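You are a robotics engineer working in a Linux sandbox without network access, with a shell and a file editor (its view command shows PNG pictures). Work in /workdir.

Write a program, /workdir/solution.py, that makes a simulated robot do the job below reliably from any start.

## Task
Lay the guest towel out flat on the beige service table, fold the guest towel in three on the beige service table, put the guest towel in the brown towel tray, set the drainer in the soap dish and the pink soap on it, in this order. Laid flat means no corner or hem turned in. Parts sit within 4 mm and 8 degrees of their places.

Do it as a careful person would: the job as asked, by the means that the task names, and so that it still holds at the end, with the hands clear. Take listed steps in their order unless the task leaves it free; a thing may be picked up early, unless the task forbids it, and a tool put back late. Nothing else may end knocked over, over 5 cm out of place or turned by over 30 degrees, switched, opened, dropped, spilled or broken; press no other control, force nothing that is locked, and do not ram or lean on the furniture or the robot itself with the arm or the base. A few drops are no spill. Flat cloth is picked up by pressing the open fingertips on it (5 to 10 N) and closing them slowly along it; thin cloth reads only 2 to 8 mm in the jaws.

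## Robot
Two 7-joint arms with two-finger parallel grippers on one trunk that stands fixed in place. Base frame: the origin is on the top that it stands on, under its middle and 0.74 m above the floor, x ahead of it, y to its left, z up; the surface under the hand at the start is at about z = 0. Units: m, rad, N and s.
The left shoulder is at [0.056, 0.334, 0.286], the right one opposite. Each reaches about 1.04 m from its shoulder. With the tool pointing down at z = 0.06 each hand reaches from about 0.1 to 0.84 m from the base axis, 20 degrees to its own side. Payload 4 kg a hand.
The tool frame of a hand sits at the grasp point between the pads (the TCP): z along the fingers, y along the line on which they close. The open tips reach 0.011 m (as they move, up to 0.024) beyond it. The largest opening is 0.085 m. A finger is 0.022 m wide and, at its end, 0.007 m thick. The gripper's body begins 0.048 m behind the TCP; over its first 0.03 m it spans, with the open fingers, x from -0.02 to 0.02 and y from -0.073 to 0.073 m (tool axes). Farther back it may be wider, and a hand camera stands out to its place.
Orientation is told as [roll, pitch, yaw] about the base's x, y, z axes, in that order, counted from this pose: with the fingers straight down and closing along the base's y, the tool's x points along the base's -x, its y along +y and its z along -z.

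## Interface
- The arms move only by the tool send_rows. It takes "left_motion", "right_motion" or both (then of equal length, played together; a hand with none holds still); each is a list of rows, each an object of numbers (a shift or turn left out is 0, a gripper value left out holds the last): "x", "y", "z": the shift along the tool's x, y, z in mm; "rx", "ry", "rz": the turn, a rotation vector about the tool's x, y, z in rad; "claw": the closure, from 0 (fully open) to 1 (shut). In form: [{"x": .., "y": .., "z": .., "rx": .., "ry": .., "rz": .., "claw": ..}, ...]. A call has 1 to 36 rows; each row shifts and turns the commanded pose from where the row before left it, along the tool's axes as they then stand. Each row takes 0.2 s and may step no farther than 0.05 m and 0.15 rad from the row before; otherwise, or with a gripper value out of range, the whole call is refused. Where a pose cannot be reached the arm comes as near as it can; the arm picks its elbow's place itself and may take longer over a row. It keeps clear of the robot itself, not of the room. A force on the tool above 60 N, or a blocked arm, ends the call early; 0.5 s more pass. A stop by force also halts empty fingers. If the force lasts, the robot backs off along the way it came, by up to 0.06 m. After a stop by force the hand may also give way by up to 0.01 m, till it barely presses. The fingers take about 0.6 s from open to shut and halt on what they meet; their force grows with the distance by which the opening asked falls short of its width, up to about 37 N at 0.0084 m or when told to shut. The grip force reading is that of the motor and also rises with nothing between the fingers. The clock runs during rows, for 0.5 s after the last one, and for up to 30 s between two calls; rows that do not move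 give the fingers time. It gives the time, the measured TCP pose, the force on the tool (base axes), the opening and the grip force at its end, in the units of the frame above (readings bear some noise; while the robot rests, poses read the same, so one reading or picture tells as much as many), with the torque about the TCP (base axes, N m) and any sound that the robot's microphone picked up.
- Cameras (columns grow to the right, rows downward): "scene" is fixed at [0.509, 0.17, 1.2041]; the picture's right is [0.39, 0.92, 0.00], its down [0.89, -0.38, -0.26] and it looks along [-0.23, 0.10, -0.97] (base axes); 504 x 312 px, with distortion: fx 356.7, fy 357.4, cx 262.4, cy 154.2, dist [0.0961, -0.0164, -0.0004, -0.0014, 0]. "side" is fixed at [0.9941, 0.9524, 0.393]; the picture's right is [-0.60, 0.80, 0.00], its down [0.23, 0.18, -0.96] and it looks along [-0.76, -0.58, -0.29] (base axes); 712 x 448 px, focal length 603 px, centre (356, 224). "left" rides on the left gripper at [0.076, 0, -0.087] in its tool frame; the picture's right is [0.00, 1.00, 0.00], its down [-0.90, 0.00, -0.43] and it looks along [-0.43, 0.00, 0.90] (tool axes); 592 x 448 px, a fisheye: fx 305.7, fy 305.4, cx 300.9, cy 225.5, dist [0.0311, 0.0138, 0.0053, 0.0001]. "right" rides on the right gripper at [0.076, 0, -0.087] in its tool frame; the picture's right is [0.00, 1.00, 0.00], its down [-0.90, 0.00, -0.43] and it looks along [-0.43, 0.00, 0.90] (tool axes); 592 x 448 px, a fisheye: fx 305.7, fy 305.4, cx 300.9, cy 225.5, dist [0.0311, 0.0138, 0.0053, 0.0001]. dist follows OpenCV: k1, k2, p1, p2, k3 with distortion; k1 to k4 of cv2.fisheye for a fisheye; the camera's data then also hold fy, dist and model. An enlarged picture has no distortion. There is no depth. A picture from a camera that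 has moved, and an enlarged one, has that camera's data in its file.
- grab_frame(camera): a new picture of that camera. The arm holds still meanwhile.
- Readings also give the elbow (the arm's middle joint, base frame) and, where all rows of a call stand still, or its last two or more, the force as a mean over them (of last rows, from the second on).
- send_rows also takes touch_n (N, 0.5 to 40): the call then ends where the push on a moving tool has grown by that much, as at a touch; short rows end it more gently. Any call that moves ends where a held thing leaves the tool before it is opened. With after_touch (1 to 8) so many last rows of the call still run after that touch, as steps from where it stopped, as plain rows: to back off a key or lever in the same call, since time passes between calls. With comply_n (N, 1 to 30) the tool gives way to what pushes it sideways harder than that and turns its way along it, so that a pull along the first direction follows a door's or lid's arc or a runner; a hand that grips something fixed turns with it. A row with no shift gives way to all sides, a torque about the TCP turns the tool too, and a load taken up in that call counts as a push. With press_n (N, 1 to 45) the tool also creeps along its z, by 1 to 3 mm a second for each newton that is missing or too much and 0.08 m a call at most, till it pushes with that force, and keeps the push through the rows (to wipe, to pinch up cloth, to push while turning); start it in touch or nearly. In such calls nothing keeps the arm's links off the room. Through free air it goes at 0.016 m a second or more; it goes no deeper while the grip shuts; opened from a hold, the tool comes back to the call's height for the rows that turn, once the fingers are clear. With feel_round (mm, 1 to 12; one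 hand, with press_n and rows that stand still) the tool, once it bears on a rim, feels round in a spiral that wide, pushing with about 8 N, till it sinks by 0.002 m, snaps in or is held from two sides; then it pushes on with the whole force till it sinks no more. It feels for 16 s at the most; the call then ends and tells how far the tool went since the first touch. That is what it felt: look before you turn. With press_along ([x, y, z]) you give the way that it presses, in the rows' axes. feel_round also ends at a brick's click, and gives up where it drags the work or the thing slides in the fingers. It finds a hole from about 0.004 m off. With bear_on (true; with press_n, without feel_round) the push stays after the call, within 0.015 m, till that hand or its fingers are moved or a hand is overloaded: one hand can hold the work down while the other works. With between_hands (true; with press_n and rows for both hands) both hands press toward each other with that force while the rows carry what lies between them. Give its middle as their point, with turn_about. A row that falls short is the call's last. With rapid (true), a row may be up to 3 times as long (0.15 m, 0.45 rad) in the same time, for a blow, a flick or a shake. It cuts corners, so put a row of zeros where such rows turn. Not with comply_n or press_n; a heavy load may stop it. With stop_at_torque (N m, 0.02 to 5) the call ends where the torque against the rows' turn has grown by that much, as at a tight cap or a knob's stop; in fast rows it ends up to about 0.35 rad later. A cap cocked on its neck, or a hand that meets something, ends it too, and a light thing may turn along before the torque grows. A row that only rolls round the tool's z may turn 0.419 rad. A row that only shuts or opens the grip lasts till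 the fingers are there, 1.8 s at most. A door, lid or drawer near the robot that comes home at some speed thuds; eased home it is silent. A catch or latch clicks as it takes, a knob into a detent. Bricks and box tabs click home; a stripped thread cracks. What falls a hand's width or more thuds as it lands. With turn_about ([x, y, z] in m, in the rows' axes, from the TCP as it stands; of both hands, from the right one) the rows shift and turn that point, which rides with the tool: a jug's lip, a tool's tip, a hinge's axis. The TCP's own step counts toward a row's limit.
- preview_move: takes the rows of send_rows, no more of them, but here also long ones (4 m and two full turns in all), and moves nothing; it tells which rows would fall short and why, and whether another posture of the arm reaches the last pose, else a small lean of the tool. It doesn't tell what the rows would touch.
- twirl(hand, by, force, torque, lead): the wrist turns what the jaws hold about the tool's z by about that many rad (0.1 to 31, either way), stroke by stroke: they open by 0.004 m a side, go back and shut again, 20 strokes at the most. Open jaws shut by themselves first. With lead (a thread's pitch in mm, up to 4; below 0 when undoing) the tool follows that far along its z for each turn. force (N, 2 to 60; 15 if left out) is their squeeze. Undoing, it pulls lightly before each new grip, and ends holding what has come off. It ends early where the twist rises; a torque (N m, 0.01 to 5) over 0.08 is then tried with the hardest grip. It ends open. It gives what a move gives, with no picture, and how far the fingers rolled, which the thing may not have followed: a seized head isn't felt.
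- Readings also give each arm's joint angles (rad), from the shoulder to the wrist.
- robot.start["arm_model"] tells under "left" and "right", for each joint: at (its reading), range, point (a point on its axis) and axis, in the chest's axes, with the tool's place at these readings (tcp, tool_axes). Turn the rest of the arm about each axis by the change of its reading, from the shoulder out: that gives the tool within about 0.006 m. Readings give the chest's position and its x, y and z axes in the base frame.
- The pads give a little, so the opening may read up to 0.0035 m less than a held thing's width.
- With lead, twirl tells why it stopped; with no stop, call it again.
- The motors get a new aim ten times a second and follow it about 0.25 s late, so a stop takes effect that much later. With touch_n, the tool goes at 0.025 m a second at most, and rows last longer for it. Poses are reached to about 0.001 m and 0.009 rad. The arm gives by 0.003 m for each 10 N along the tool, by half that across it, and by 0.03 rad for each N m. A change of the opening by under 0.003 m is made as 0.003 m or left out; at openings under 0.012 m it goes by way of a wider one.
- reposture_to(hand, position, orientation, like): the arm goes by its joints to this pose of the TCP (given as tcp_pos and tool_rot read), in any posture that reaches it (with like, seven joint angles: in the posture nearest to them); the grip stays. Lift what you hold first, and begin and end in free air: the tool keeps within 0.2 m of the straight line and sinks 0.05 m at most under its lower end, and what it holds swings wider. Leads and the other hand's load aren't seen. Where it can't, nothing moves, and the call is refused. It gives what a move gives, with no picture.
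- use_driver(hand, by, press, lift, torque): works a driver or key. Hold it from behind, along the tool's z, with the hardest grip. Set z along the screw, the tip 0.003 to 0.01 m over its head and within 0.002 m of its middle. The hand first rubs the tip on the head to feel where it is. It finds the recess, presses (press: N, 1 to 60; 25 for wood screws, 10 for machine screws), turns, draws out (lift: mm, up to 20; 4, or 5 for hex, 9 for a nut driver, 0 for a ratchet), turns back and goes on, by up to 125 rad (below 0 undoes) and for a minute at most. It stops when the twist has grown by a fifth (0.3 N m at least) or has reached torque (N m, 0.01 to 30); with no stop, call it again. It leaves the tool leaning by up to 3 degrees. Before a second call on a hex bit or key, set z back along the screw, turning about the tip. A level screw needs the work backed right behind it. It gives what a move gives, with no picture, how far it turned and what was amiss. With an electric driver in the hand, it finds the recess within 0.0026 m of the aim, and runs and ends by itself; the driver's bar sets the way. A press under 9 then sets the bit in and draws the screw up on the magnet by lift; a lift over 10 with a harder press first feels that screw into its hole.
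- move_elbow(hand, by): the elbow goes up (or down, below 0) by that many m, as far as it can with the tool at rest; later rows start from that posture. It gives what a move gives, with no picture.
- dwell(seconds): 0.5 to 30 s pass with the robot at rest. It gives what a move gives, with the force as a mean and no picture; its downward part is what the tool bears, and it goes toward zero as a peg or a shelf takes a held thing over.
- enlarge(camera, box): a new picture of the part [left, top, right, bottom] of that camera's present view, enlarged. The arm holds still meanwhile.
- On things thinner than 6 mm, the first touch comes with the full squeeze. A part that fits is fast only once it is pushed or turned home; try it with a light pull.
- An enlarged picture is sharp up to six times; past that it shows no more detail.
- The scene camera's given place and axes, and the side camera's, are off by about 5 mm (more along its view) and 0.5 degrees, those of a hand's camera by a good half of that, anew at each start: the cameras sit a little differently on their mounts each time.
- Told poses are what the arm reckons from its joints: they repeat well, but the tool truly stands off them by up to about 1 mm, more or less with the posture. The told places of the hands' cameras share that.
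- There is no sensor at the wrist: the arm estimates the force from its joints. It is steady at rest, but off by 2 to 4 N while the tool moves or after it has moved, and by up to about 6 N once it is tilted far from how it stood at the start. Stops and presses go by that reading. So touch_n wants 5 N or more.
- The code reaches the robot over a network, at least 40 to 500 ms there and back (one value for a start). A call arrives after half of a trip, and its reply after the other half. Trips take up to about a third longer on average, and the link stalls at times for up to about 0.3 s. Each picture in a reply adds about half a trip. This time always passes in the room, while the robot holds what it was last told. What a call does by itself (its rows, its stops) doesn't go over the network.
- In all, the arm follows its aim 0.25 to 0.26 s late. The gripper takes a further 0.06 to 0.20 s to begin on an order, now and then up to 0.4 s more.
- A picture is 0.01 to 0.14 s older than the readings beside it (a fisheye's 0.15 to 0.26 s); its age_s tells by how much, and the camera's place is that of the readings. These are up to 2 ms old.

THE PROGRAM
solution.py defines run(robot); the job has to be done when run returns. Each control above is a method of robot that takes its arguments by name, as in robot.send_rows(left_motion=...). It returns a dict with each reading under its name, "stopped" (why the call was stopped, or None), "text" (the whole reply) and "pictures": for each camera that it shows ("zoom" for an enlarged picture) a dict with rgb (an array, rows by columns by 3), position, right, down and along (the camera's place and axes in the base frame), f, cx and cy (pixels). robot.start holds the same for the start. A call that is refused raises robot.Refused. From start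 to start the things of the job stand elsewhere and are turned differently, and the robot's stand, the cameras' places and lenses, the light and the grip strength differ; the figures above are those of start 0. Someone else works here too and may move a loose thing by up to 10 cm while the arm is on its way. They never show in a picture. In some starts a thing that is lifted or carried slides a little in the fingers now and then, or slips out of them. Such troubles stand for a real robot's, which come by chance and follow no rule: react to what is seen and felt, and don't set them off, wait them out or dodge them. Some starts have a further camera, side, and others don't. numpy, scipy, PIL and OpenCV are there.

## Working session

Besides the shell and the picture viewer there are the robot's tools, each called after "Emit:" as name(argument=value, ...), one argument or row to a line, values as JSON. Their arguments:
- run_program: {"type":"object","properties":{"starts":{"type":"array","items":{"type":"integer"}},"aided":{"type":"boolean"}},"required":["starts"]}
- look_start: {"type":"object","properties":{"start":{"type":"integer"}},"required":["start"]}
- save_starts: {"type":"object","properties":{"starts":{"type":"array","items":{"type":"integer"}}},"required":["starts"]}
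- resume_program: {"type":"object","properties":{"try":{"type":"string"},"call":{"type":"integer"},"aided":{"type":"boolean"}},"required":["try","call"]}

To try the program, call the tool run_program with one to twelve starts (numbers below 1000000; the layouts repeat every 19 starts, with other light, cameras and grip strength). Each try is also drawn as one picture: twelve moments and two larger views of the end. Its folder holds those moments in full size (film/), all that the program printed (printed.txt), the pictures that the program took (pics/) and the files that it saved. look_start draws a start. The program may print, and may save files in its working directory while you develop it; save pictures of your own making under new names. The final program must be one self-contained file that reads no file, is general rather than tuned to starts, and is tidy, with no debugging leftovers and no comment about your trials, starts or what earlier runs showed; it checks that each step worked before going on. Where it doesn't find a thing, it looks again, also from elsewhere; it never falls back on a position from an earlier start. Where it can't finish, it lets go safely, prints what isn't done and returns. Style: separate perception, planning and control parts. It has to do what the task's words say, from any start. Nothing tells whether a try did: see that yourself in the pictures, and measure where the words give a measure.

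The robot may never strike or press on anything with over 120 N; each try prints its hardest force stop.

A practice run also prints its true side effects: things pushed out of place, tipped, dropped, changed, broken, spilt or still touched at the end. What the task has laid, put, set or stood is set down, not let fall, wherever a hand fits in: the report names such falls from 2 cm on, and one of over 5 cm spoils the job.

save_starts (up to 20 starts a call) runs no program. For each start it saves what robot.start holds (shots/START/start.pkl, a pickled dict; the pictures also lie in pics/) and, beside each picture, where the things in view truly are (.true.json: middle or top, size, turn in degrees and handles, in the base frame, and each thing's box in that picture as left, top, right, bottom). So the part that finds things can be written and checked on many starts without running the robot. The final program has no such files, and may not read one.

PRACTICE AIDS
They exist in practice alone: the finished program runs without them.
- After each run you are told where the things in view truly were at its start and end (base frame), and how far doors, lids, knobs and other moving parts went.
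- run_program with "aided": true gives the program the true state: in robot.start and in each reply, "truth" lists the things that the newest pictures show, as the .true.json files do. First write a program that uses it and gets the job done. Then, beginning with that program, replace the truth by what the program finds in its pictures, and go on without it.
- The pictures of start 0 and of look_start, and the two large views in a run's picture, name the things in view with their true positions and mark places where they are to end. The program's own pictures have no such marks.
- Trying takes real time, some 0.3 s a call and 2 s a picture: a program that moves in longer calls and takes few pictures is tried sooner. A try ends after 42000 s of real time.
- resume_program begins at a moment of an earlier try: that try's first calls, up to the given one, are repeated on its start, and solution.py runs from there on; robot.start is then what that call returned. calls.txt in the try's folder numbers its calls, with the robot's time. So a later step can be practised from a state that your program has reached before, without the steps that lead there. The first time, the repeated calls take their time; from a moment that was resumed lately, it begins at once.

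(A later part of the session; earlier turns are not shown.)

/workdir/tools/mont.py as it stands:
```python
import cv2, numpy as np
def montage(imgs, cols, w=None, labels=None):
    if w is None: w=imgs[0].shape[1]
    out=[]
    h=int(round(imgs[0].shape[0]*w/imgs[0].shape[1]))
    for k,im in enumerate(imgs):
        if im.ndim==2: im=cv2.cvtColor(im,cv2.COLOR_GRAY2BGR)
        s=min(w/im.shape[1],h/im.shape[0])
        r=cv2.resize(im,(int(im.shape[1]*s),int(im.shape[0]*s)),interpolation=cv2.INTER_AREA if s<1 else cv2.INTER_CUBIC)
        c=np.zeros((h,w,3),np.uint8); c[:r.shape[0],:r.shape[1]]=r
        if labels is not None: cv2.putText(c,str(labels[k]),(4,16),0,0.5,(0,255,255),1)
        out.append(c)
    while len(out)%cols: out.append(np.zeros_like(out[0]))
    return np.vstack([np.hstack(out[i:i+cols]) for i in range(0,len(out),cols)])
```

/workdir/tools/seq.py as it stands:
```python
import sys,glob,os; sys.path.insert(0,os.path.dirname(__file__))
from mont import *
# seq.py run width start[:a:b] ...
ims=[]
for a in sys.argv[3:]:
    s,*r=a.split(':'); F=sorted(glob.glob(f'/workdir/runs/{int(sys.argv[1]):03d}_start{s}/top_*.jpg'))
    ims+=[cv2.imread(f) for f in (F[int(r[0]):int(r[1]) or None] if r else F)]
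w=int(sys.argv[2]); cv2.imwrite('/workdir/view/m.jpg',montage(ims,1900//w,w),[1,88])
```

Emit:
run_program(
  starts=[1031,1032,1033,1034,1035,1036,1037,1038,1039,1040,1041,1042],
  aided=false,
)

```text
start 1031: the program ran to its end; ended at 535 s after 246 calls; force stops 0; side effects: none; picture: runs/028_start1031/film.png
truly, at the start (base frame, m): guest towel middle [0.466, 0.4, 0.024], its own corners [[0.482, 0.277, 0.007], [0.568, 0.338, 0.007], [0.476, 0.524, 0.024], [0.357, 0.485, 0.048]], 26% lying open; beige service table top [0.269, 0.085, 0.0], turned 45.0 degrees; towel tray top [0.231, -0.206, 0.004], turned 44.0 degrees; soap drainer middle [0.703, 0.166, 0.014], turned 135.0 degrees; guest soap middle [0.759, 0.222, 0.015], turned 135.0 degrees; laundry tub middle [0.467, 0.401, 0.033], turned 26.0 degrees; brown towel tray middle [0.231, -0.206, 0.011], turned 44.0 degrees; soap dish middle [0.636, 0.099, 0.012], turned 135.0 degrees; soap tray middle [0.693, 0.156, 0.006], turned 45.0 degrees
truly, at the end (base frame, m): guest towel middle [0.242, -0.202, 0.016], its own corners [[0.201, -0.049, 0.024], [0.384, -0.251, 0.033], [0.298, -0.334, 0.013], [0.108, -0.139, 0.017]], 34% lying open; beige service table top [0.269, 0.085, 0.0], turned 45.0 degrees; towel tray top [0.231, -0.206, 0.004], turned 44.0 degrees; soap drainer middle [0.636, 0.099, 0.019], turned 135.0 degrees; guest soap middle [0.637, 0.099, 0.04], turned 135.0 degrees; laundry tub middle [0.463, 0.413, 0.033], turned 26.0 degrees; brown towel tray middle [0.231, -0.206, 0.011], turned 44.0 degrees
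The fold is untidy; laying the towel out again.
Trying again: found no place to look from
Trying again: the soap is not where it was seen
The job is done.

start 1032: the program ran to its end; ended at 514 s after 243 calls; force stops 0; side effects: none; picture: runs/028_start1032/film.png
truly, at the start (base frame, m): guest towel middle [0.315, 0.206, 0.024], its own corners [[0.411, 0.128, 0.007], [0.432, 0.231, 0.007], [0.237, 0.303, 0.024], [0.177, 0.194, 0.048]], 27% lying open; beige service table top [0.33, -0.15, 0.0], turned 90.0 degrees; towel tray top [0.462, -0.442, 0.004], turned 111.0 degrees; soap drainer middle [0.58, 0.214, 0.014], turned 180.0 degrees; guest soap middle [0.58, 0.294, 0.015], turned 180.0 degrees; soap dish middle [0.58, 0.12, 0.012], turned 180.0 degrees; laundry tub middle [0.315, 0.209, 0.033], turned 70.0 degrees; soap tray middle [0.58, 0.2, 0.006], turned 90.0 degrees; brown towel tray middle [0.462, -0.442, 0.011], turned 111.0 degrees
truly, at the end (base frame, m): guest towel middle [0.454, -0.434, 0.013], its own corners [[0.368, -0.569, 0.025], [0.606, -0.431, 0.027], [0.544, -0.319, 0.016], [0.308, -0.457, 0.012]], 36% lying open; beige service table top [0.33, -0.15, 0.0], turned 90.0 degrees; towel tray top [0.462, -0.442, 0.004], turned 111.0 degrees; soap drainer middle [0.579, 0.119, 0.019], turned -180.0 degrees; guest soap middle [0.58, 0.119, 0.04], turned -180.0 degrees; brown towel tray middle [0.462, -0.442, 0.011], turned 111.0 degrees; laundry tub middle [0.302, 0.214, 0.033], turned 70.0 degrees; soap tray middle [0.58, 0.2, 0.006], turned 90.0 degrees
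Trying again: found no place to look from
The job is done.

start 1033: the program ran to its end; ended at 854 s after 388 calls; force stops 0; side effects: none; picture: runs/028_start1033/film.png
truly, at the start (base frame, m): guest towel middle [0.306, 0.186, 0.024], its own corners [[0.411, 0.119, 0.007], [0.42, 0.224, 0.007], [0.218, 0.273, 0.024], [0.17, 0.158, 0.048]], 27% lying open; beige service table top [0.33, -0.15, 0.0], turned 90.0 degrees; towel tray top [0.466, -0.427, 0.004], turned 104.0 degrees; soap drainer middle [0.58, 0.214, 0.014], turned 180.0 degrees; guest soap middle [0.58, 0.294, 0.015], turned 180.0 degrees; laundry tub middle [0.306, 0.188, 0.033], turned 76.0 degrees; soap tray middle [0.58, 0.2, 0.006], turned 90.0 degrees; soap dish middle [0.58, 0.12, 0.012], turned 180.0 degrees
truly, at the end (base frame, m): guest towel middle [0.457, -0.432, 0.014], its own corners [[0.303, -0.408, 0.007], [0.568, -0.347, 0.013], [0.612, -0.461, 0.03], [0.35, -0.528, 0.039]], 37% lying open; beige service table top [0.33, -0.15, 0.0], turned 90.0 degrees; towel tray top [0.466, -0.427, 0.004], turned 104.0 degrees; soap drainer middle [0.579, 0.119, 0.019], turned 180.0 degrees; guest soap middle [0.58, 0.119, 0.04], turned 180.0 degrees; brown towel tray middle [0.466, -0.427, 0.011], turned 104.0 degrees; laundry tub middle [0.306, 0.188, 0.033], turned 76.0 degrees; soap tray middle [0.58, 0.2, 0.006], turned 90.0 degrees
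Trying again: the towel is not where it was seen
Trying again: the towel is not where it was seen
Trying again: a pinch came up empty
Trying again: a pinch came up empty
The job is done.

start 1034: the program ran to its end; ended at 395 s after 178 calls; force stops 0; side effects: none; picture: runs/028_start1034/film.png
truly, at the start (base frame, m): guest towel middle [0.208, 0.14, 0.024], its own corners [[0.294, 0.052, 0.007], [0.327, 0.151, 0.007], [0.142, 0.246, 0.024], [0.069, 0.145, 0.048]], 27% lying open; beige service table top [0.28, -0.2, 0.0], turned 90.0 degrees; towel tray top [0.464, -0.421, 0.004], turned 87.0 degrees; soap drainer middle [0.53, 0.164, 0.014], turned 180.0 degrees; guest soap middle [0.53, 0.244, 0.015], turned 180.0 degrees; soap tray middle [0.53, 0.15, 0.006], turned 90.0 degrees; soap dish middle [0.53, 0.07, 0.012], turned 180.0 degrees; laundry tub middle [0.208, 0.143, 0.033], turned 63.0 degrees
truly, at the end (base frame, m): guest towel middle [0.448, -0.425, 0.014], its own corners [[0.566, -0.51, 0.028], [0.3, -0.446, 0.013], [0.323, -0.334, 0.033], [0.591, -0.369, 0.033]], 38% lying open; beige service table top [0.28, -0.2, 0.0], turned 90.0 degrees; towel tray top [0.464, -0.421, 0.004], turned 87.0 degrees; soap drainer middle [0.531, 0.07, 0.019], turned -180.0 degrees; guest soap middle [0.532, 0.07, 0.04], turned 180.0 degrees; brown towel tray middle [0.464, -0.421, 0.011], turned 87.0 degrees; soap tray middle [0.53, 0.15, 0.006], turned 90.0 degrees
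The job is done.

start 1035: the program ran to its end; ended at 639 s after 296 calls; force stops 0; side effects: none; picture: runs/028_start1035/film.png
truly, at the start (base frame, m): guest towel middle [0.445, 0.4, 0.024], its own corners [[0.449, 0.277, 0.007], [0.54, 0.328, 0.007], [0.467, 0.522, 0.024], [0.345, 0.497, 0.048]], 27% lying open; beige service table top [0.269, 0.085, 0.0], turned 45.0 degrees; towel tray top [0.193, -0.203, 0.004], turned 46.0 degrees; soap drainer middle [0.703, 0.166, 0.014], turned 135.0 degrees; guest soap middle [0.759, 0.222, 0.015], turned 135.0 degrees; laundry tub middle [0.447, 0.402, 0.033], turned 20.0 degrees; brown towel tray middle [0.193, -0.203, 0.011], turned 46.0 degrees; soap dish middle [0.636, 0.099, 0.012], turned 135.0 degrees
truly, at the end (base frame, m): guest towel middle [0.184, -0.201, 0.013], its own corners [[0.331, -0.253, 0.012], [0.126, -0.071, 0.013], [0.04, -0.161, 0.031], [0.247, -0.34, 0.024]], 36% lying open; beige service table top [0.269, 0.085, 0.0], turned 45.0 degrees; towel tray top [0.193, -0.203, 0.004], turned 46.0 degrees; soap drainer middle [0.638, 0.099, 0.019], turned 136.0 degrees; guest soap middle [0.638, 0.1, 0.04], turned 136.0 degrees; laundry tub middle [0.446, 0.404, 0.033], turned 21.0 degrees; brown towel tray middle [0.193, -0.203, 0.011], turned 46.0 degrees
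The job is done.

start 1036: the program ran to its end; ended at 399 s after 192 calls; force stops 0; side effects: none; picture: runs/028_start1036/film.png
truly, at the start (base frame, m): guest towel middle [0.294, 0.189, 0.024], its own corners [[0.385, 0.105, 0.007], [0.413, 0.207, 0.007], [0.222, 0.291, 0.024], [0.156, 0.185, 0.048]], 26% lying open; beige service table top [0.33, -0.15, 0.0], turned 90.0 degrees; towel tray top [0.484, -0.399, 0.004], turned 92.0 degrees; soap drainer middle [0.58, 0.214, 0.014], turned 180.0 degrees; guest soap middle [0.58, 0.294, 0.015], turned 180.0 degrees; laundry tub middle [0.294, 0.191, 0.033], turned 66.0 degrees; soap dish middle [0.58, 0.12, 0.012], turned 180.0 degrees; soap tray middle [0.58, 0.2, 0.006], turned 90.0 degrees
truly, at the end (base frame, m): guest towel middle [0.5, -0.403, 0.013], its own corners [[0.629, -0.323, 0.016], [0.357, -0.362, 0.013], [0.373, -0.499, 0.016], [0.643, -0.468, 0.027]], 38% lying open; beige service table top [0.33, -0.15, 0.0], turned 90.0 degrees; towel tray top [0.484, -0.399, 0.004], turned 92.0 degrees; soap drainer middle [0.579, 0.119, 0.019], turned 180.0 degrees; guest soap middle [0.578, 0.12, 0.04], turned 179.0 degrees; brown towel tray middle [0.484, -0.399, 0.011], turned 92.0 degrees; laundry tub middle [0.29, 0.193, 0.033], turned 66.0 degrees; soap tray middle [0.58, 0.2, 0.006], turned 90.0 degrees
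The job is done.

start 1037: the program ran to its end; ended at 413 s after 174 calls; force stops 0; side effects: none; picture: runs/028_start1037/film.png
truly, at the start (base frame, m): guest towel middle [0.351, 0.188, 0.024], its own corners [[0.47, 0.155, 0.007], [0.448, 0.258, 0.007], [0.241, 0.246, 0.024], [0.23, 0.122, 0.048]], 26% lying open; beige service table top [0.33, -0.15, 0.0], turned 90.0 degrees; towel tray top [0.482, -0.439, 0.004], turned 78.0 degrees; soap drainer middle [0.58, 0.214, 0.014], turned 180.0 degrees; guest soap middle [0.58, 0.294, 0.015], turned 180.0 degrees; laundry tub middle [0.35, 0.19, 0.033], turned 93.0 degrees; soap tray middle [0.58, 0.2, 0.006], turned 90.0 degrees; soap dish middle [0.58, 0.12, 0.012], turned 180.0 degrees; brown towel tray middle [0.482, -0.439, 0.011], turned 78.0 degrees
truly, at the end (base frame, m): guest towel middle [0.492, -0.437, 0.014], its own corners [[0.373, -0.335, 0.038], [0.638, -0.399, 0.024], [0.616, -0.518, 0.013], [0.347, -0.468, 0.017]], 36% lying open; beige service table top [0.33, -0.15, 0.0], turned 90.0 degrees; towel tray top [0.482, -0.439, 0.004], turned 78.0 degrees; soap drainer middle [0.579, 0.12, 0.019], turned 180.0 degrees; guest soap middle [0.578, 0.12, 0.04], turned 180.0 degrees; brown towel tray middle [0.482, -0.439, 0.011], turned 78.0 degrees; laundry tub middle [0.357, 0.19, 0.033], turned 93.0 degrees; soap tray middle [0.58, 0.2, 0.006], turned 90.0 degrees
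The job is done.

start 1038: the program ran to its end; ended at 532 s after 230 calls; force stops 0; side effects: none; picture: runs/028_start1038/film.png
truly, at the start (base frame, m): guest towel middle [0.3, 0.199, 0.024], its own corners [[0.414, 0.151, 0.007], [0.405, 0.256, 0.007], [0.198, 0.271, 0.024], [0.171, 0.149, 0.048]], 26% lying open; beige service table top [0.33, -0.15, 0.0], turned 90.0 degrees; towel tray top [0.469, -0.41, 0.004], turned 69.0 degrees; soap drainer middle [0.58, 0.214, 0.014], turned 180.0 degrees; guest soap middle [0.58, 0.294, 0.015], turned 180.0 degrees; soap dish middle [0.58, 0.12, 0.012], turned 180.0 degrees; laundry tub middle [0.299, 0.202, 0.033], turned 86.0 degrees; soap tray middle [0.58, 0.2, 0.006], turned 90.0 degrees; brown towel tray middle [0.469, -0.41, 0.011], turned 69.0 degrees
truly, at the end (base frame, m): guest towel middle [0.467, -0.413, 0.015], its own corners [[0.62, -0.404, 0.017], [0.362, -0.317, 0.013], [0.31, -0.433, 0.026], [0.574, -0.516, 0.036]], 37% lying open; beige service table top [0.33, -0.15, 0.0], turned 90.0 degrees; towel tray top [0.469, -0.41, 0.004], turned 69.0 degrees; soap drainer middle [0.581, 0.12, 0.019], turned 180.0 degrees; guest soap middle [0.582, 0.12, 0.04], turned 180.0 degrees; brown towel tray middle [0.469, -0.41, 0.011], turned 69.0 degrees; laundry tub middle [0.296, 0.202, 0.033], turned 86.0 degrees; soap tray middle [0.58, 0.2, 0.006], turned 90.0 degrees
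The job is done.

start 1039: the program ran to its end; ended at 583 s after 236 calls; force stops 0; side effects: none; picture: runs/028_start1039/film.png
truly, at the start (base frame, m): guest towel middle [0.291, 0.197, 0.024], its own corners [[0.406, 0.15, 0.007], [0.396, 0.255, 0.007], [0.189, 0.267, 0.024], [0.163, 0.145, 0.048]], 26% lying open; beige service table top [0.33, -0.15, 0.0], turned 90.0 degrees; towel tray top [0.501, -0.38, 0.004], turned 108.0 degrees; soap drainer middle [0.58, 0.214, 0.014], turned 180.0 degrees; guest soap middle [0.58, 0.294, 0.015], turned 180.0 degrees; laundry tub middle [0.29, 0.199, 0.033], turned 86.0 degrees; soap dish middle [0.58, 0.12, 0.012], turned 180.0 degrees; soap tray middle [0.58, 0.2, 0.006], turned 90.0 degrees; brown towel tray middle [0.501, -0.38, 0.011], turned 108.0 degrees
truly, at the end (base frame, m): guest towel middle [0.499, -0.372, 0.013], its own corners [[0.4, -0.498, 0.023], [0.644, -0.372, 0.032], [0.616, -0.277, 0.015], [0.36, -0.374, 0.014]], 39% lying open; beige service table top [0.33, -0.15, 0.0], turned 90.0 degrees; towel tray top [0.501, -0.38, 0.004], turned 108.0 degrees; soap drainer middle [0.581, 0.12, 0.019], turned -180.0 degrees; guest soap middle [0.582, 0.119, 0.04], turned 180.0 degrees; brown towel tray middle [0.501, -0.38, 0.011], turned 108.0 degrees; laundry tub middle [0.279, 0.2, 0.033], turned 86.0 degrees; soap tray middle [0.58, 0.2, 0.006], turned 90.0 degrees
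Trying again: the load slipped out of the fingers
The job is done.

start 1040: the program ran to its end; ended at 891 s after 372 calls; force stops 0; side effects: none; picture: runs/028_start1040/film.png
truly, at the start (base frame, m): guest towel middle [0.332, 0.214, 0.024], its own corners [[0.447, 0.168, 0.007], [0.436, 0.273, 0.007], [0.229, 0.283, 0.024], [0.204, 0.161, 0.048]], 26% lying open; beige service table top [0.33, -0.15, 0.0], turned 90.0 degrees; towel tray top [0.498, -0.501, 0.004], turned 100.0 degrees; soap drainer middle [0.58, 0.214, 0.014], turned 180.0 degrees; guest soap middle [0.58, 0.294, 0.015], turned 180.0 degrees; laundry tub middle [0.331, 0.216, 0.033], turned 87.0 degrees; soap tray middle [0.58, 0.2, 0.006], turned 90.0 degrees; soap dish middle [0.58, 0.12, 0.012], turned 180.0 degrees
truly, at the end (base frame, m): guest towel middle [0.489, -0.505, 0.014], its own corners [[0.346, -0.469, 0.012], [0.617, -0.437, 0.019], [0.639, -0.546, 0.03], [0.369, -0.602, 0.03]], 37% lying open; beige service table top [0.33, -0.15, 0.0], turned 90.0 degrees; towel tray top [0.498, -0.501, 0.004], turned 100.0 degrees; soap drainer middle [0.589, 0.176, 0.023], turned -180.0 degrees; guest soap middle [0.58, 0.294, 0.015], turned -180.0 degrees; brown towel tray middle [0.498, -0.501, 0.011], turned 100.0 degrees; laundry tub middle [0.329, 0.216, 0.033], turned 87.0 degrees; soap tray middle [0.58, 0.2, 0.006], turned 90.0 degrees
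Trying again: a pinch came up empty
Trying again: the load slipped out of the fingers
Trying again: the load slipped out of the fingers
Trying again: found no way to take the drainer
Trying again: found no way to take the drainer
Trying again: found no way to take the drainer
Trying again: found no way to take the drainer
Trying again: found no way to take the drainer
Trying again: found no way to take the drainer
Trying again: found no way to take the drainer
Trying again: found no way to take the drainer
Trying again: found no way to take the drainer
Trying again: found no way to take the drainer
Trying again: found no way to take the drainer
Trying again: found no way to take the drainer
Trying again: found no way to take the drainer
Trying again: found no way to take the drainer
Trying again: found no way to take the drainer
Trying again: found no way to take the drainer
Trying again: found no way to take the drainer
Trying again: found no way to take the drainer
Not done: set the drainer in the dish; set the soap on the drainer

start 1041: the program ran to its end; ended at 455 s after 208 calls; force stops 0; side effects: none; picture: runs/028_start1041/film.png
truly, at the start (base frame, m): guest towel middle [0.321, 0.192, 0.024], its own corners [[0.444, 0.21, 0.007], [0.382, 0.295, 0.007], [0.197, 0.201, 0.024], [0.237, 0.083, 0.048]], 27% lying open; beige service table top [0.33, -0.15, 0.0], turned 90.0 degrees; towel tray top [0.515, -0.406, 0.004], turned 103.0 degrees; soap drainer middle [0.58, 0.214, 0.014], turned 180.0 degrees; guest soap middle [0.58, 0.294, 0.015], turned 180.0 degrees; laundry tub middle [0.319, 0.194, 0.033], turned 117.0 degrees; soap tray middle [0.58, 0.2, 0.006], turned 90.0 degrees; soap dish middle [0.58, 0.12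, 0.012], turned 180.0 degrees
truly, at the end (base frame, m): guest towel middle [0.516, -0.416, 0.014], its own corners [[0.367, -0.358, 0.016], [0.639, -0.329, 0.029], [0.655, -0.457, 0.014], [0.38, -0.483, 0.011]], 36% lying open; beige service table top [0.33, -0.15, 0.0], turned 90.0 degrees; towel tray top [0.515, -0.406, 0.004], turned 103.0 degrees; soap drainer middle [0.58, 0.121, 0.019], turned -180.0 degrees; guest soap middle [0.581, 0.12, 0.04], turned -180.0 degrees; brown towel tray middle [0.515, -0.406, 0.011], turned 103.0 degrees; laundry tub middle [0.32, 0.194, 0.033], turned 117.0 degrees; soap tray middle [0.58, 0.2, 0.006], turned 90.0 degrees
The job is done.

start 1042: the program ran to its end; ended at 344 s after 168 calls; force stops 0; side effects: none; picture: runs/028_start1042/film.png
truly, at the start (base frame, m): guest towel middle [0.296, 0.195, 0.024], its own corners [[0.419, 0.189, 0.007], [0.376, 0.284, 0.007], [0.176, 0.228, 0.024], [0.192, 0.104, 0.048]], 26% lying open; beige service table top [0.33, -0.15, 0.0], turned 90.0 degrees; towel tray top [0.501, -0.512, 0.004], turned 103.0 degrees; soap drainer middle [0.58, 0.214, 0.014], turned 180.0 degrees; guest soap middle [0.58, 0.294, 0.015], turned 180.0 degrees; laundry tub middle [0.294, 0.197, 0.033], turned 106.0 degrees; soap tray middle [0.58, 0.2, 0.006], turned 90.0 degrees; soap dish middle [0.58, 0.12, 0.012], turned 180.0 degrees
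truly, at the end (base frame, m): guest towel middle [0.509, -0.51, 0.013], its own corners [[0.66, -0.54, 0.013], [0.39, -0.59, 0.02], [0.359, -0.474, 0.022], [0.626, -0.412, 0.032]], 36% lying open; beige service table top [0.33, -0.15, 0.0], turned 90.0 degrees; towel tray top [0.501, -0.512, 0.004], turned 103.0 degrees; soap drainer middle [0.579, 0.119, 0.019], turned -180.0 degrees; guest soap middle [0.578, 0.12, 0.04], turned -180.0 degrees; brown towel tray middle [0.501, -0.512, 0.011], turned 103.0 degrees; laundry tub middle [0.304, 0.199, 0.033], turned 106.0 degrees; soap tray middle [0.58, 0.2, 0.006], turned 90.0 degrees
The job is done.
```

```bash
cd /workdir; cat runs/028_start1040/printed.txt | head -8; grep -n "" runs/028_start1040/calls.txt | sed -n 215,275p | cut -c1-260; ls runs/028_start1040/pics | tail -70 | tr '\n' ' '
```

```text
Trying again: a pinch came up empty
Trying again: the load slipped out of the fingers
Trying again: the load slipped out of the fingers
Trying again: found no way to take the drainer
Trying again: found no way to take the drainer
Trying again: found no way to take the drainer
Trying again: found no way to take the drainer
Trying again: found no way to take the drainer
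215:215 576.2 s send_rows
216:216 578.1 s send_rows
217:217 580.0 s send_rows
218:218 582.5 s send_rows
219:219 584.1 s send_rows
220:220 585.7 s send_rows
221:221 589.8 s send_rows
222:222 591.0 s reposture_to
223:223 595.1 s reposture_to
224:224 598.6 s send_rows
225:225 599.1 s grab_frame
226:226 601.9 s send_rows
227:227 602.4 s grab_frame
228:228 604.7 s send_rows
229:229 606.1 s send_rows
230:230 606.6 s grab_frame
231:231 608.6 s send_rows
232:232 610.3 s send_rows
233:233 612.3 s send_rows
234:234 614.4 s send_rows
235:235 616.0 s send_rows
236:236 617.7 s send_rows
237:237 621.0 s send_rows
238:238 622.2 s reposture_to
239:239 623.4 s reposture_to
240:240 627.4 s send_rows
241:241 627.9 s grab_frame
242:242 630.5 s send_rows
243:243 631.1 s grab_frame
244:244 632.9 s send_rows
245:245 634.2 s send_rows
246:246 637.5 s send_rows
247:247 638.7 s reposture_to
248:248 640.0 s reposture_to
249:249 643.8 s send_rows
250:250 644.3 s grab_frame
251:251 646.8 s send_rows
252:252 648.1 s send_rows
253:253 652.0 s send_rows
254:254 653.2 s reposture_to
255:255 655.2 s reposture_to
256:256 659.0 s send_rows
257:257 659.5 s grab_frame
258:258 662.1 s send_rows
259:259 663.3 s send_rows
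260:260 667.0 s send_rows
261:261 668.2 s reposture_to
262:262 670.2 s reposture_to
263:263 674.0 s send_rows
264:264 674.5 s grab_frame
265:265 677.0 s send_rows
266:266 678.4 s send_rows
267:267 682.1 s send_rows
268:268 683.4 s reposture_to
269:269 685.4 s reposture_to
270:270 689.2 s send_rows
271:271 689.7 s grab_frame
272:272 692.2 s send_rows
273:273 693.4 s send_rows
274:274 697.2 s send_rows
275:275 698.4 s reposture_to
229_left.json 229_left.png 231_left.json 231_left.png 233_left.json 233_left.png 235_left.json 235_left.png 237_left.json 237_left.png 239_left.json 239_left.png 242_left.json 242_left.png 244_left.json 244_left.png 246_left.json 246_left.png 248_left.json 248_left.png 250_left.json 250_left.png 252_left.json 252_left.png 255_left.json 255_left.png 267_left.json 267_left.png 269_left.json 269_left.png 272_left.json 272_left.png 284_left.json 284_left.png 286_left.json 286_left.png 293_left.json 293_left.png 301_left.json 301_left.png 308_left.json 308_left.png 316_left.json 316_left.png 323_left.json 323_left.png 330_left.json 330_left.png 338_left.json 338_left.png 345_left.json 345_left.png 352_left.json 352_left.png 360_left.json 360_left.png 367_left.json 367_left.png 375_left.json 375_left.png 382_left.json 382_left.png 389_left.json 389_left.png 396_left.json 396_left.png 404_left.json 404_left.png 411_left.json 411_left.png 
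```

View /workdir/runs/028_start1040/film.png

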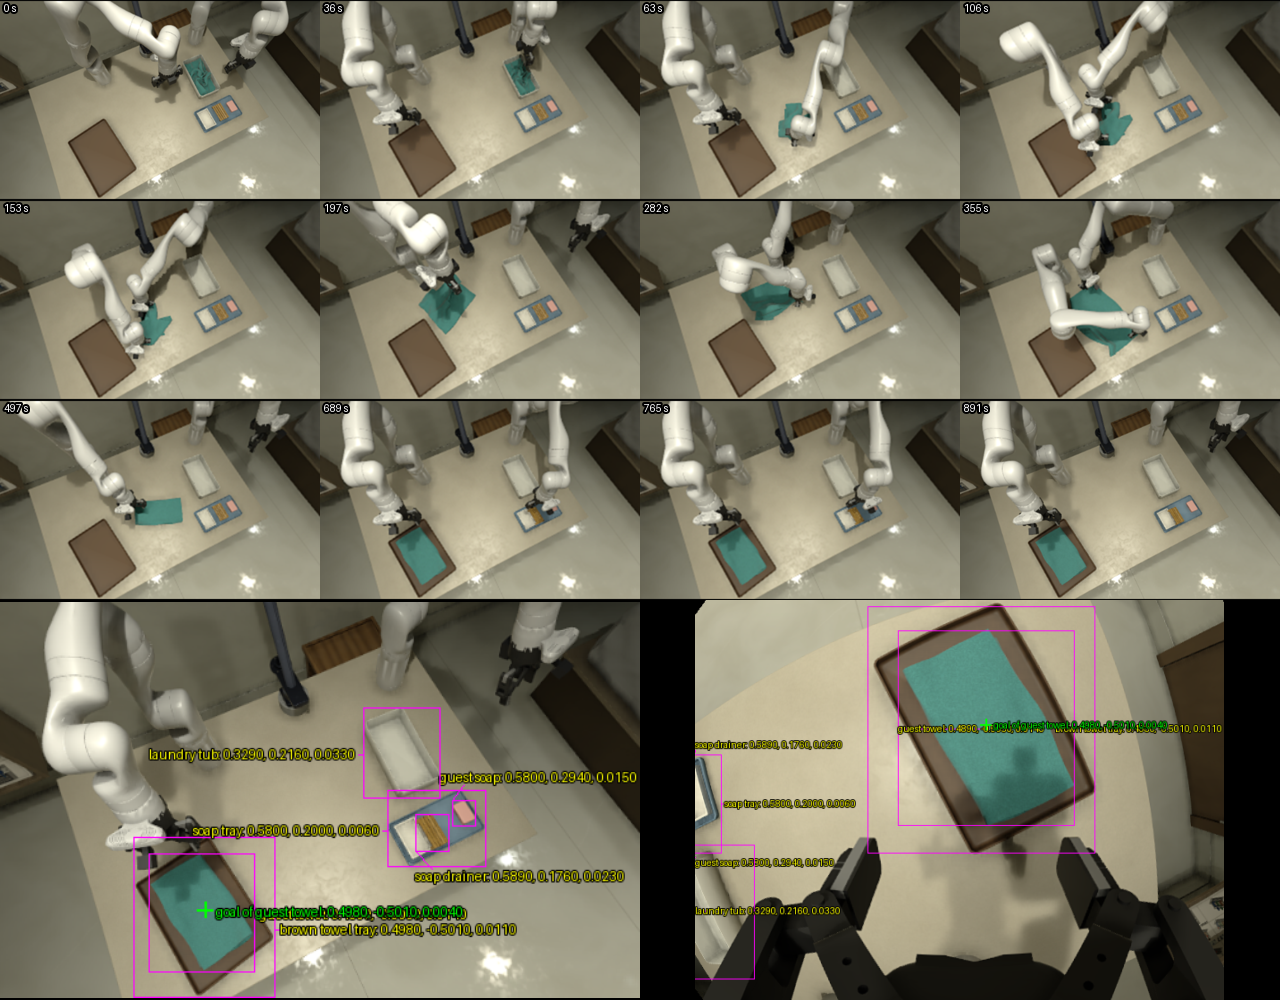

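```bash
cd /workdir; python3 - <<'E'
import cv2, numpy as np
ims=[]
for n in (250,252,255,267,269,272,284,286,293):
    im=cv2.imread(f'runs/028_start1040/pics/{n}_left.png')
    cv2.putText(im,str(n),(5,25),0,0.8,(0,0,255),2); ims.append(im)
cv2.imwrite('view/m.jpg',np.vstack([np.hstack(ims[i:i+3]) for i in (0,3,6)]))
E
sed -n 195,215p runs/028_start1040/calls.txt; cat src/11_things.py | sed -n '/^def standing_at/,$p'; sed -n '/^def transfer/,/^class ClothPlanner/p' src/24_planner.py | head -5; sed -n '/^def shifted_plan/,/def rate/p' src/24_planner.py
```

```text
195 539.1 s grab_frame
196 545.6 s send_rows
197 546.2 s grab_frame
198 550.8 s send_rows
199 551.3 s grab_frame
200 554.4 s send_rows
201 554.9 s grab_frame
202 557.9 s send_rows
203 558.5 s grab_frame
204 560.9 s send_rows
205 561.5 s grab_frame
206 563.9 s send_rows
207 564.4 s grab_frame
208 566.4 s send_rows
209 566.9 s grab_frame
210 569.2 s send_rows
211 569.7 s grab_frame
212 572.2 s send_rows
213 573.6 s send_rows
214 574.1 s grab_frame
215 576.2 s send_rows
def standing_at(things, name, centre, angle):
    """A thing's box at a place, as high as it stands on what is there."""
    floors = {"soap tray": TRAY_FLOOR, "towel tray": TRAY_FLOOR} if name in SMALL else {}
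    if name in SMALL[1:] and "dish" in things:
        floors["dish"] = things["dish"].top - DISH_DEPTH
    if name == "soap" and "drainer" in things:
        floors["drainer"] = things["drainer"].top
    floor = max((z for below, z in floors.items() if things[below].distance(centre) < 0), default=0.0)
    return Box(centre, angle, *SIZES[name][:2], floor + SIZES[name][2])


def sits_on(box, base, shift, turn):
    return norm(box.centre - base.centre) < shift and abs(nearest_turn(box.angle - base.angle, 0.0)) < turn
def shifted_plan(plan, shifts):
    """The plan with each hand's path shifted, up to where the towel is hoisted."""
    early = itertools.takewhile(lambda name: name != "hoist", plan)
    return {**plan, **{name: {hand: altered(plan[name][hand], shifts[hand]) for hand in shifts} for name in early}}


class Planner:
    """Makes candidate paths and picks the best. A plan maps its stages to each hand's waypoints."""

    def __init__(self, hands, things):
        self.hands, self.things = hands, things
        self.arms = {hand: Arm(hands.robot.start, hand) for hand in HANDS}
        self.rest_joints = {hand: self.arms[hand].follow(np.array([[-0.3, -0.08, 0, 1.9, 0, 1.0, 0]]),
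                                                         rest_pose(hand)[None], 12)[0][0] for hand in HANDS}

    def walls(self):
        return [wall for name, margin in WALL_MARGINS.items() if name in self.things
                for wall in rim_walls(self.things[name], margin)]

    def solids(self):
        """What the hands keep clear of; the soap tray counts as full."""
        full = TRAY_FLOOR + SIZES["soap"][2]
        return self.walls() + [replace(box, top=full) for name, box in self.things.items() if name == "soap tray"]

    def rate(self, stages, count, solids=None, from_rest=False):
```

View /workdir/view/m.jpg

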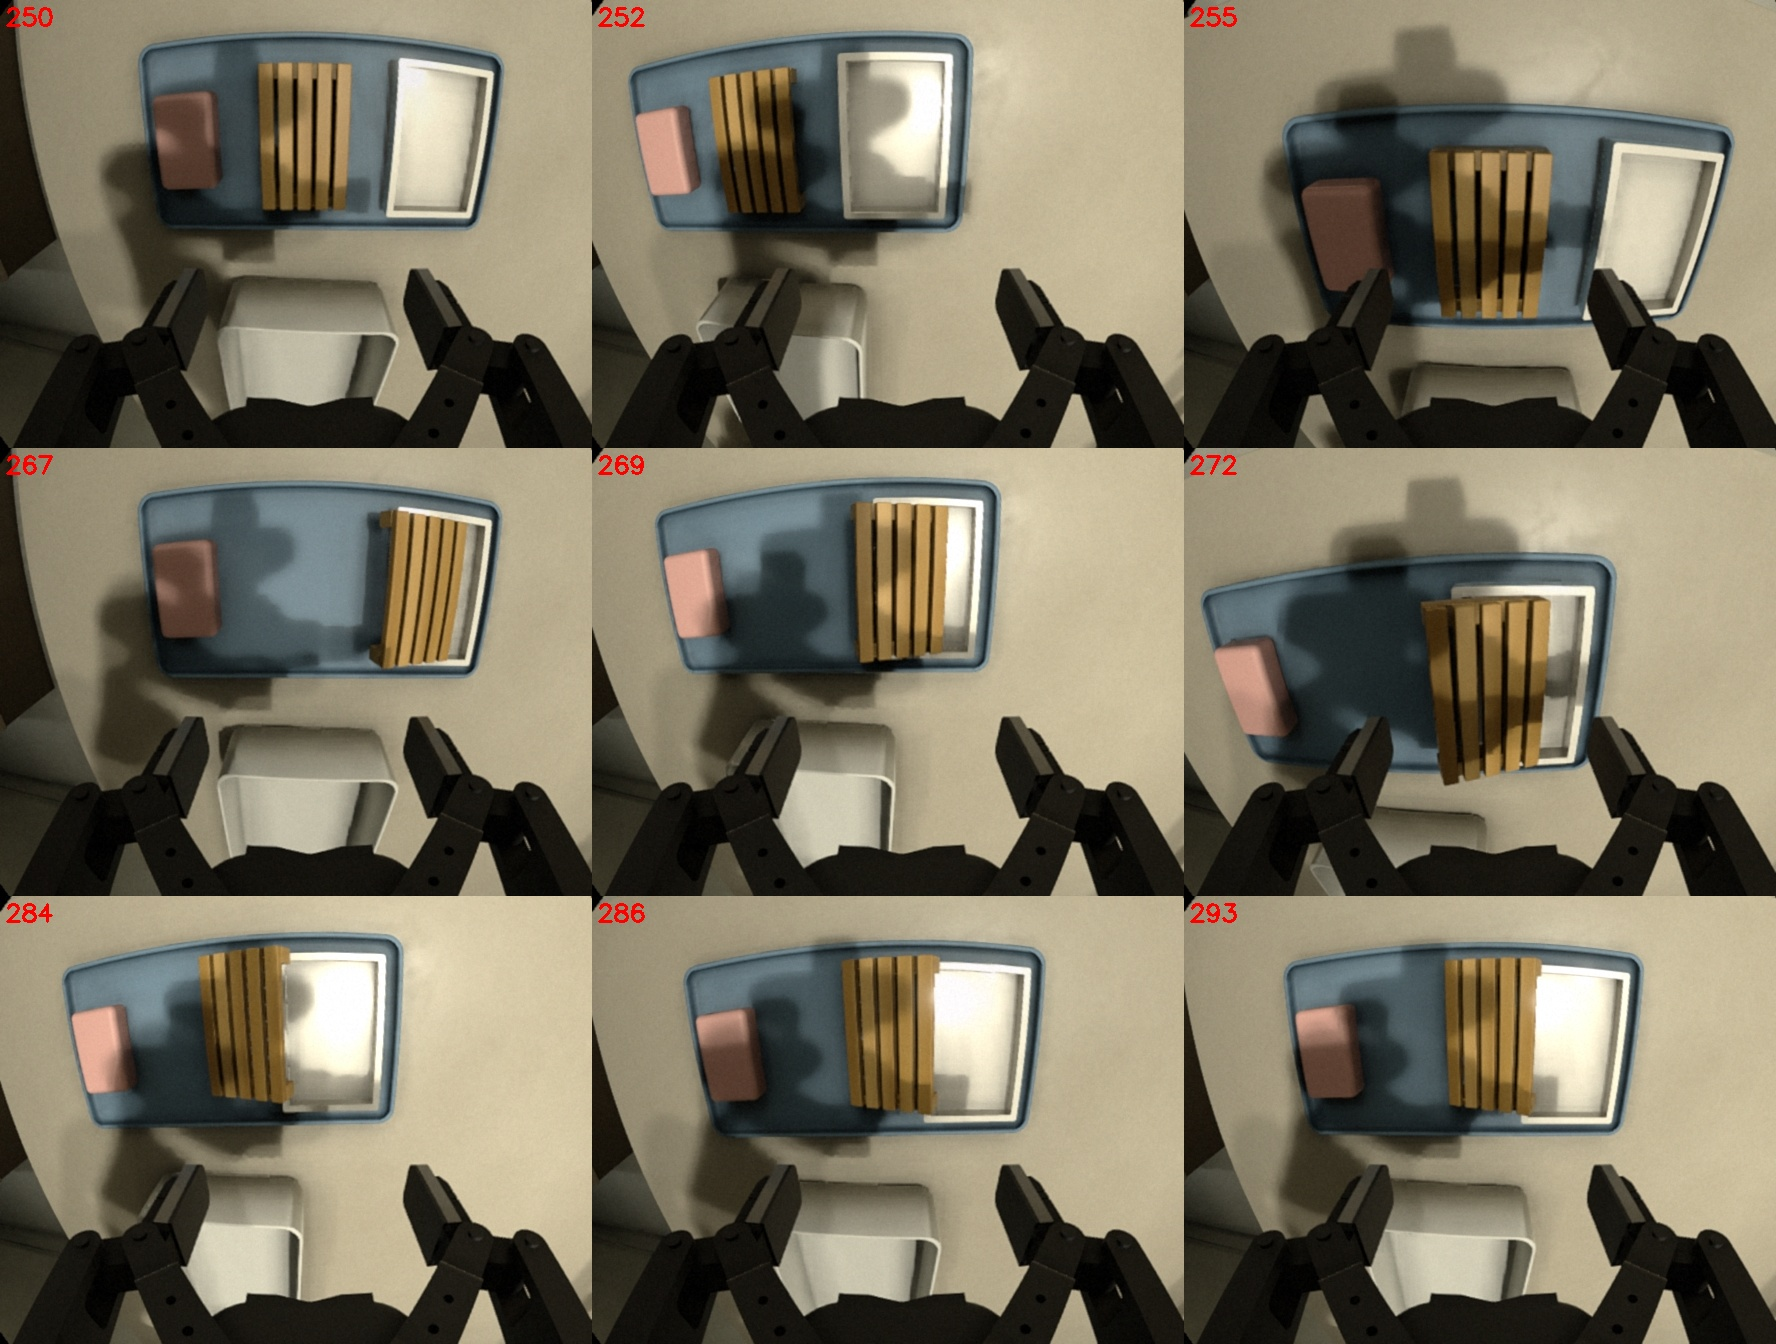

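```bash
cd /workdir; python3 tools/plain.py 028; cat dev/dbg.py
```

```text
1031 64 64 0:0.28 1:0.28 2:0.27 3:0.31 4:0.36 5:0.74 6:F0.98 7:0.68 8:F0.99 9:0.68 10:0.35 11:0.37
1032 63 63 0:0.32 1:0.34 2:0.32 3:0.59 4:0.55 5:0.53 6:0.91 7:F1.02 8:0.71 9:0.38 10:0.37 11:0.01
1033 95 95 0:0.27 1:0.27 2:0.34 3:0.32 4:0.32 5:0.38 6:0.39 7:0.39 8:0.62 9:0.53 10:0.57 11:0.54 12:0.36 13:0.53 14:0.47 15:0.86 16:F0.98 17:0.72 18:0.38 19:0.39
1034 48 48 0:0.26 1:0.29 2:0.31 3:0.57 4:F0.98 5:0.70 6:0.36 7:0.38
1035 76 76 0:0.26 1:0.26 2:0.30 3:0.40 4:0.64 5:0.71 6:0.95 7:0.85 8:F1.00 9:0.99 10:F1.02 11:F1.01 12:0.73 13:0.37 14:0.37
1036 52 52 0:0.32 1:0.31 2:0.33 3:0.59 4:0.60 5:F1.01 6:0.72 7:0.37 8:0.40
1037 49 49 0:0.27 1:0.28 2:0.31 3:0.59 4:F1.01 5:0.71 6:0.36 7:0.38
1038 60 60 0:0.27 1:0.28 2:0.28 3:0.27 4:0.37 5:0.57 6:F0.96 7:F0.98 8:0.71 9:0.37 10:0.37
1039 61 61 0:0.31 1:0.31 2:0.28 3:0.58 4:0.92 5:0.83 6:F0.96 7:0.68 8:0.36 9:0.39
1040 77 77 0:0.26 1:0.28 2:0.30 3:0.29 4:0.30 5:0.55 6:0.52 7:0.83 8:F0.98 9:0.71 10:0.36 11:0.38 12:0.00
1041 56 56 0:0.26 1:0.26 2:0.30 3:0.54 4:0.40 5:0.80 6:F1.02 7:0.69 8:0.35 9:0.37
1042 48 48 0:0.27 1:0.27 2:0.34 3:0.71 4:F0.99 5:0.70 6:0.36 7:0.38


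import os, time, json, pickle, traceback
np.set_printoptions(precision=3, suppress=True, linewidth=170)
T0 = time.time()
START = int(os.getcwd().split('start')[-1]) if 'start' in os.getcwd() else -1
TRUTH = {}
CALLS = [0]
LAST = {'C': np.zeros((4, 3))}
def log(*a):
    with open('log.txt', 'a') as f: print(*a, file=f)
def keep(*a):
    with open('data.pkl', 'ab') as f: pickle.dump(a, f)
def note_truth(reply):
    T = reply.get('truth') or []
    for t in (T['things'] if isinstance(T, dict) else T): TRUTH[t['name']] = t
def hook(cls, name):
    def deco(f):
        old = getattr(cls, name)
        setattr(cls, name, lambda self, *a, **k: f(old, self, *a, **k))
    return deco
@hook(Hands, '_call')
def _(old, self, name, **kw):
    reply = old(self, name, **kw); CALLS[0] += 1; note_truth(reply); return reply
@hook(Job, '__init__')
def _(old, self, robot):
    note_truth(robot.start); old(self, robot); LAST['job'] = self
def true_boxes():
    out = {}
    for n, t in TRUTH.items():
        if n=='laundry tub': out['tub']=Box(np.array(t['centre'][:2]),math.radians(t['yaw']-90),0.26,0.135,0.065)
        if n=='towel tray': out['towel tray']=Box(np.array(t['top'][:2]),math.radians(t['yaw']-90),0.35,0.23,0.022)
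        if n=='soap tray': out['soap tray']=Box(np.array(t['centre'][:2]),math.radians(t['yaw']),0.26,0.14,0.012)
        for a,b in (('soap dish','dish'),('soap drainer','drainer'),('guest soap','soap')):
            if n==a: out[b]=Box(np.array(t['centre'][:2]),math.radians(t['yaw']),*SIZES[b][:2],t.get('foot_top_z',[0,0.004+SIZES[b][2]])[1])
    return out
def err(box, name):
    t = true_boxes().get(name)
    if t is None or box is None: return None
    return f"err mm {(box.centre-t.centre)*1e3} deg {math.degrees(nearest_turn(box.angle-t.angle,0)):.1f} top {(box.top-t.top)*1e3:.1f}"
def top_picture(view, centre, half=0.3, res=0.0015):
    n = int(2*half/res); X, Y = np.meshgrid(centre[0]+half-res*np.arange(n), centre[1]+half-res*np.arange(n), indexing='ij')
    im = view.sample(view.rgb, np.stack([X, Y, 0*X+0.005], -1))[..., ::-1].astype(np.uint8).copy()
    return im, lambda p: (int(round((centre[1]+half-p[1])/res)), int(round((centre[0]+half-p[0])/res)))
def save_top():
    cv2.imwrite(f"top_{LAST['n']:02d}.jpg", LAST['im'])
_find_box0 = find_box
def find_box(view, name, shape, reach):
    box, match = _find_box0(view, name, shape, reach)
    log(f"   find [{CALLS[0]}] {name} h {view.place[2]:.2f} match {match:.2f}", box.centre, err(box, name)); keep('find', CALLS[0], name, (shape.centre, shape.angle, shape.top), reach, dict(TRUTH))
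    return box, match
@hook(Lookout, 'locate')
def _(old, self, name):
    b = old(self, name); log(f"LOCATE [{CALLS[0]}] {name}", b.centre, err(b, name)); return b
@hook(Lookout, 'inspect')
def _(old, self, hand, name):
    b = old(self, hand, name); log(f"INSPECT [{CALLS[0]}] t={self.hands.reading['t']} {name}", err(b, name), self.camera_errors); return b
@hook(Lookout, 'see_towel')
def _(old, self, *a):
    o = old(self, *a); t = TRUTH.get('guest towel', {}); C = np.array(t.get('own_corners', np.zeros((4,3)))); LAST['C'] = C; W = LAST['job'].towel
    log(f"[{CALLS[0]}] t={self.hands.reading['t']} wall={time.time()-T0:.0f} folds {W.folds} area {o.area:.4f} box {o.box.length:.3f}x{o.box.width:.3f}", 'open', t.get('lies_open'), 'top', t.get('top_z'), 'sides', norm(C-np.roll(C,-1,0)), 'cz', C[:,2], 'FLAT' if o.is_flat() else '', {k: round(float(self.things[k].distance(o.points).min()), 3) for k in STANDING} if o.is_flat() else '')
    LAST['im'], LAST['px'] = top_picture(o.view, o.box.centre); LAST['n'] = LAST.get('n', -1)+1
    for k, c in enumerate(C):
        if t: cv2.circle(LAST['im'], LAST['px'](c), 3, (0,0,255), -1); cv2.putText(LAST['im'], str(k), LAST['px'](c+[0.005,-0.005,0]), 0, 0.45, (0,0,255), 1)
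    cv2.putText(LAST['im'], f"s{START} #{CALLS[0]} f{W.folds} {t.get('lies_open','')} {o.box.length:.3f}x{o.box.width:.3f}", (4,16), 0, 0.55, (0,0,0), 2)
    keep('see', CALLS[0], LAST['n'], t, W.last_held, o.points, W.folds, W.inward)
    if not W.folds:
        for tip in o.tips():
            cv2.putText(LAST['im'], f"{tip.crispness:.1f}"[1:], LAST['px'](tip.place-0.02*tip.inward+[-0.006,0.01]), 0, 0.5, (255,0,0), 2)
    save_top(); return o
@hook(TowelWork, '_is_neat')
def _(old, self, towel):
    r = old(self, towel); box = towel.rectangle(self.inward); flap = towel.flap_length(self.inward, 4.0 if self.stowings else 3.0)
    log(f"     NEAT {r} folds {self.folds} L {box.length:.3f} W {box.width:.3f} dev {np.abs(box.distance(towel.points)).max():.3f} flap {flap} leeway {self.leeway} tray {self.things['towel tray'].distance(towel.points).max():.3f}")
    return r
@hook(TowelWork, '_take_hold')
def _(old, self, towel, plan):
    grips = [Grip(p[0, XY], p[0, YAW], gap=p[0, GAP]) for p in plan['touch'].values()]
    for x in grips: cv2.line(LAST['im'], LAST['px'](x.spot-x.gap/2*normal(heading(x.along))), LAST['px'](x.spot+x.gap/2*normal(heading(x.along))), (255,0,255) if 'pull' in plan else (0,255,255), 2)
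    save_top(); log('     take', 'corner dist', [norm(LAST['C'][:, :2]-x.spot).min().round(3).item() for x in grips], {h[0]: (p[0,:6], plan['carry'][h][-1,:6]) for h, p in plan['touch'].items()})
    plan = old(self, towel, plan)
    log('     lifted', [(self.hands.opening(h), self.hands.reading[h+'_grasp_force']) for h in plan['touch']]); return plan
for _name in ('_fold', '_spread', '_stow', '_bring_within_reach'):
    @hook(TowelWork, _name)
    def _(old, self, *a, _name=_name):
        log('  >', _name, f'[{CALLS[0]}]'); return old(self, *a)
@hook(SoapWork, '_transfer')
def _(old, self, name, place, **k):
    log('  > transfer', name, k, f'[{CALLS[0]}]'); old(self, name, place, **k)
@hook(SoapWork, '_grip')
def _(old, self, name, plan):
    h = self.hand; log('     grip plan', plan['touch'][h][0], 'put', plan['put'][h][0]); old(self, name, plan)
    log('     gripped', self.hands.opening(h), self.hands.reading[h+'_grasp_force'], (self.hands.place(h)-plan['touch'][h][0,:3])*1e3)
@hook(Hands, 'lower')
def _(old, self, hand, target):
    r = old(self, hand, target); log(f'     lower [{CALLS[0]}] {hand} {r:.4f}', self.reading['stopped'], self.reading[hand+'_wrist_force']); return r
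@hook(Hands, 'pinch')
def _(old, self, hands, *a, **k):
    z = [round(float(self.place(h)[Z]),4) for h in hands]; t = self.reading['t']; old(self, hands, *a, **k)
    log(f'     pinch [{CALLS[0]}] touch z', *z, 'dt', round(self.reading['t']-t,1), [(float(self.place(h)[Z].round(4)), self.opening(h), self.reading[h+'_grasp_force']) for h in hands])
@hook(Hands, 'feel')
def _(old, self, ends, *a, **k):
    d = norm(self.place('left')-self.place('right')); r = old(self, ends, *a, **k)
    if min(np.atleast_2d(p)[-1][Z] for p in ends.values()) > 0.1:
        log(f'     pull [{CALLS[0]}] {d:.3f} ->', norm(self.place('left')-self.place('right')).round(3), self.reading['stopped'], [(self.opening(h), self.reading[h+'_wrist_force']) for h in HANDS])
    return r
@hook(Hands, '_send')
def _(old, self, rows, **k):
    op = {h: (self.opening(h), self.reading[h+'_grasp_force']) for h in rows if self.aim[h][GAP] == 0 and rows[h][-1][GAP] > 0}
    if op: log(f'     release [{CALLS[0]}]', op)
    r = old(self, rows, **k); miss = max(norm(p[-1][:3]-self.place(h)) for h, p in rows.items())
    if not k and (r['stopped'] or miss > 0.012): log(f'     !! [{CALLS[0]}] miss {miss:.3f}', r['stopped'], {h: (p[-1], self.opening(h), self.reading[h+'_wrist_force']) for h, p in rows.items()}, r['text'][:700].replace('\n', ' | '))
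    return r
@hook(Hands, 'tighten')
def _(old, self, hands):
    c = CALLS[0]; t = self.reading['t']; old(self, hands)
    if CALLS[0] > c: log('     tighten calls', CALLS[0]-c, 'dt', round(self.reading['t']-t,1), [(self.opening(h), self.reading[h+'_grasp_force']) for h in hands])
@hook(Job, 'let_go')
def _(old, self):
    log(f'LETGO [{CALLS[0]}]', traceback.format_exc().strip().split('\n')[-1], {h: self.hands.opening(h) for h in HANDS}); old(self)
    B = true_boxes()
    if all(k in B for k in SMALL): log('  STATE', {a: ((B[a].centre-B[b].centre)*1e3, round(math.degrees(nearest_turn(B[a].angle-B[b].angle,0)),1), B[a].top) for a, b in (('drainer','dish'),('soap','drainer'))}, 'wall', round(time.time()-T0), 'cpu', round(time.process_time()))
@hook(Lookout, 'follow_tub')
def _(old, self):
    c = CALLS[0]; before = self.things['tub']; old(self)
    log(f'TUB [{CALLS[0]}] calls {CALLS[0]-c}', 'kept' if self.things['tub'] is before else 'new', err(self.things['tub'], 'tub'))
```

```bash
cd /workdir; python3 tools/seq.py 028 470 1031:8:12 1032:7:11 1033:16:20 1034:4:8; cp view/m.jpg view/m1.jpg; python3 tools/seq.py 028 470 1035:11:15 1036:5:9 1037:4:8 1038:7:11; cp view/m.jpg view/m2.jpg; python3 tools/seq.py 028 470 1039:6:10 1040:8:12 1041:6:10 1042:4:8; cp view/m.jpg view/m3.jpg
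```

```text
(no output)
```

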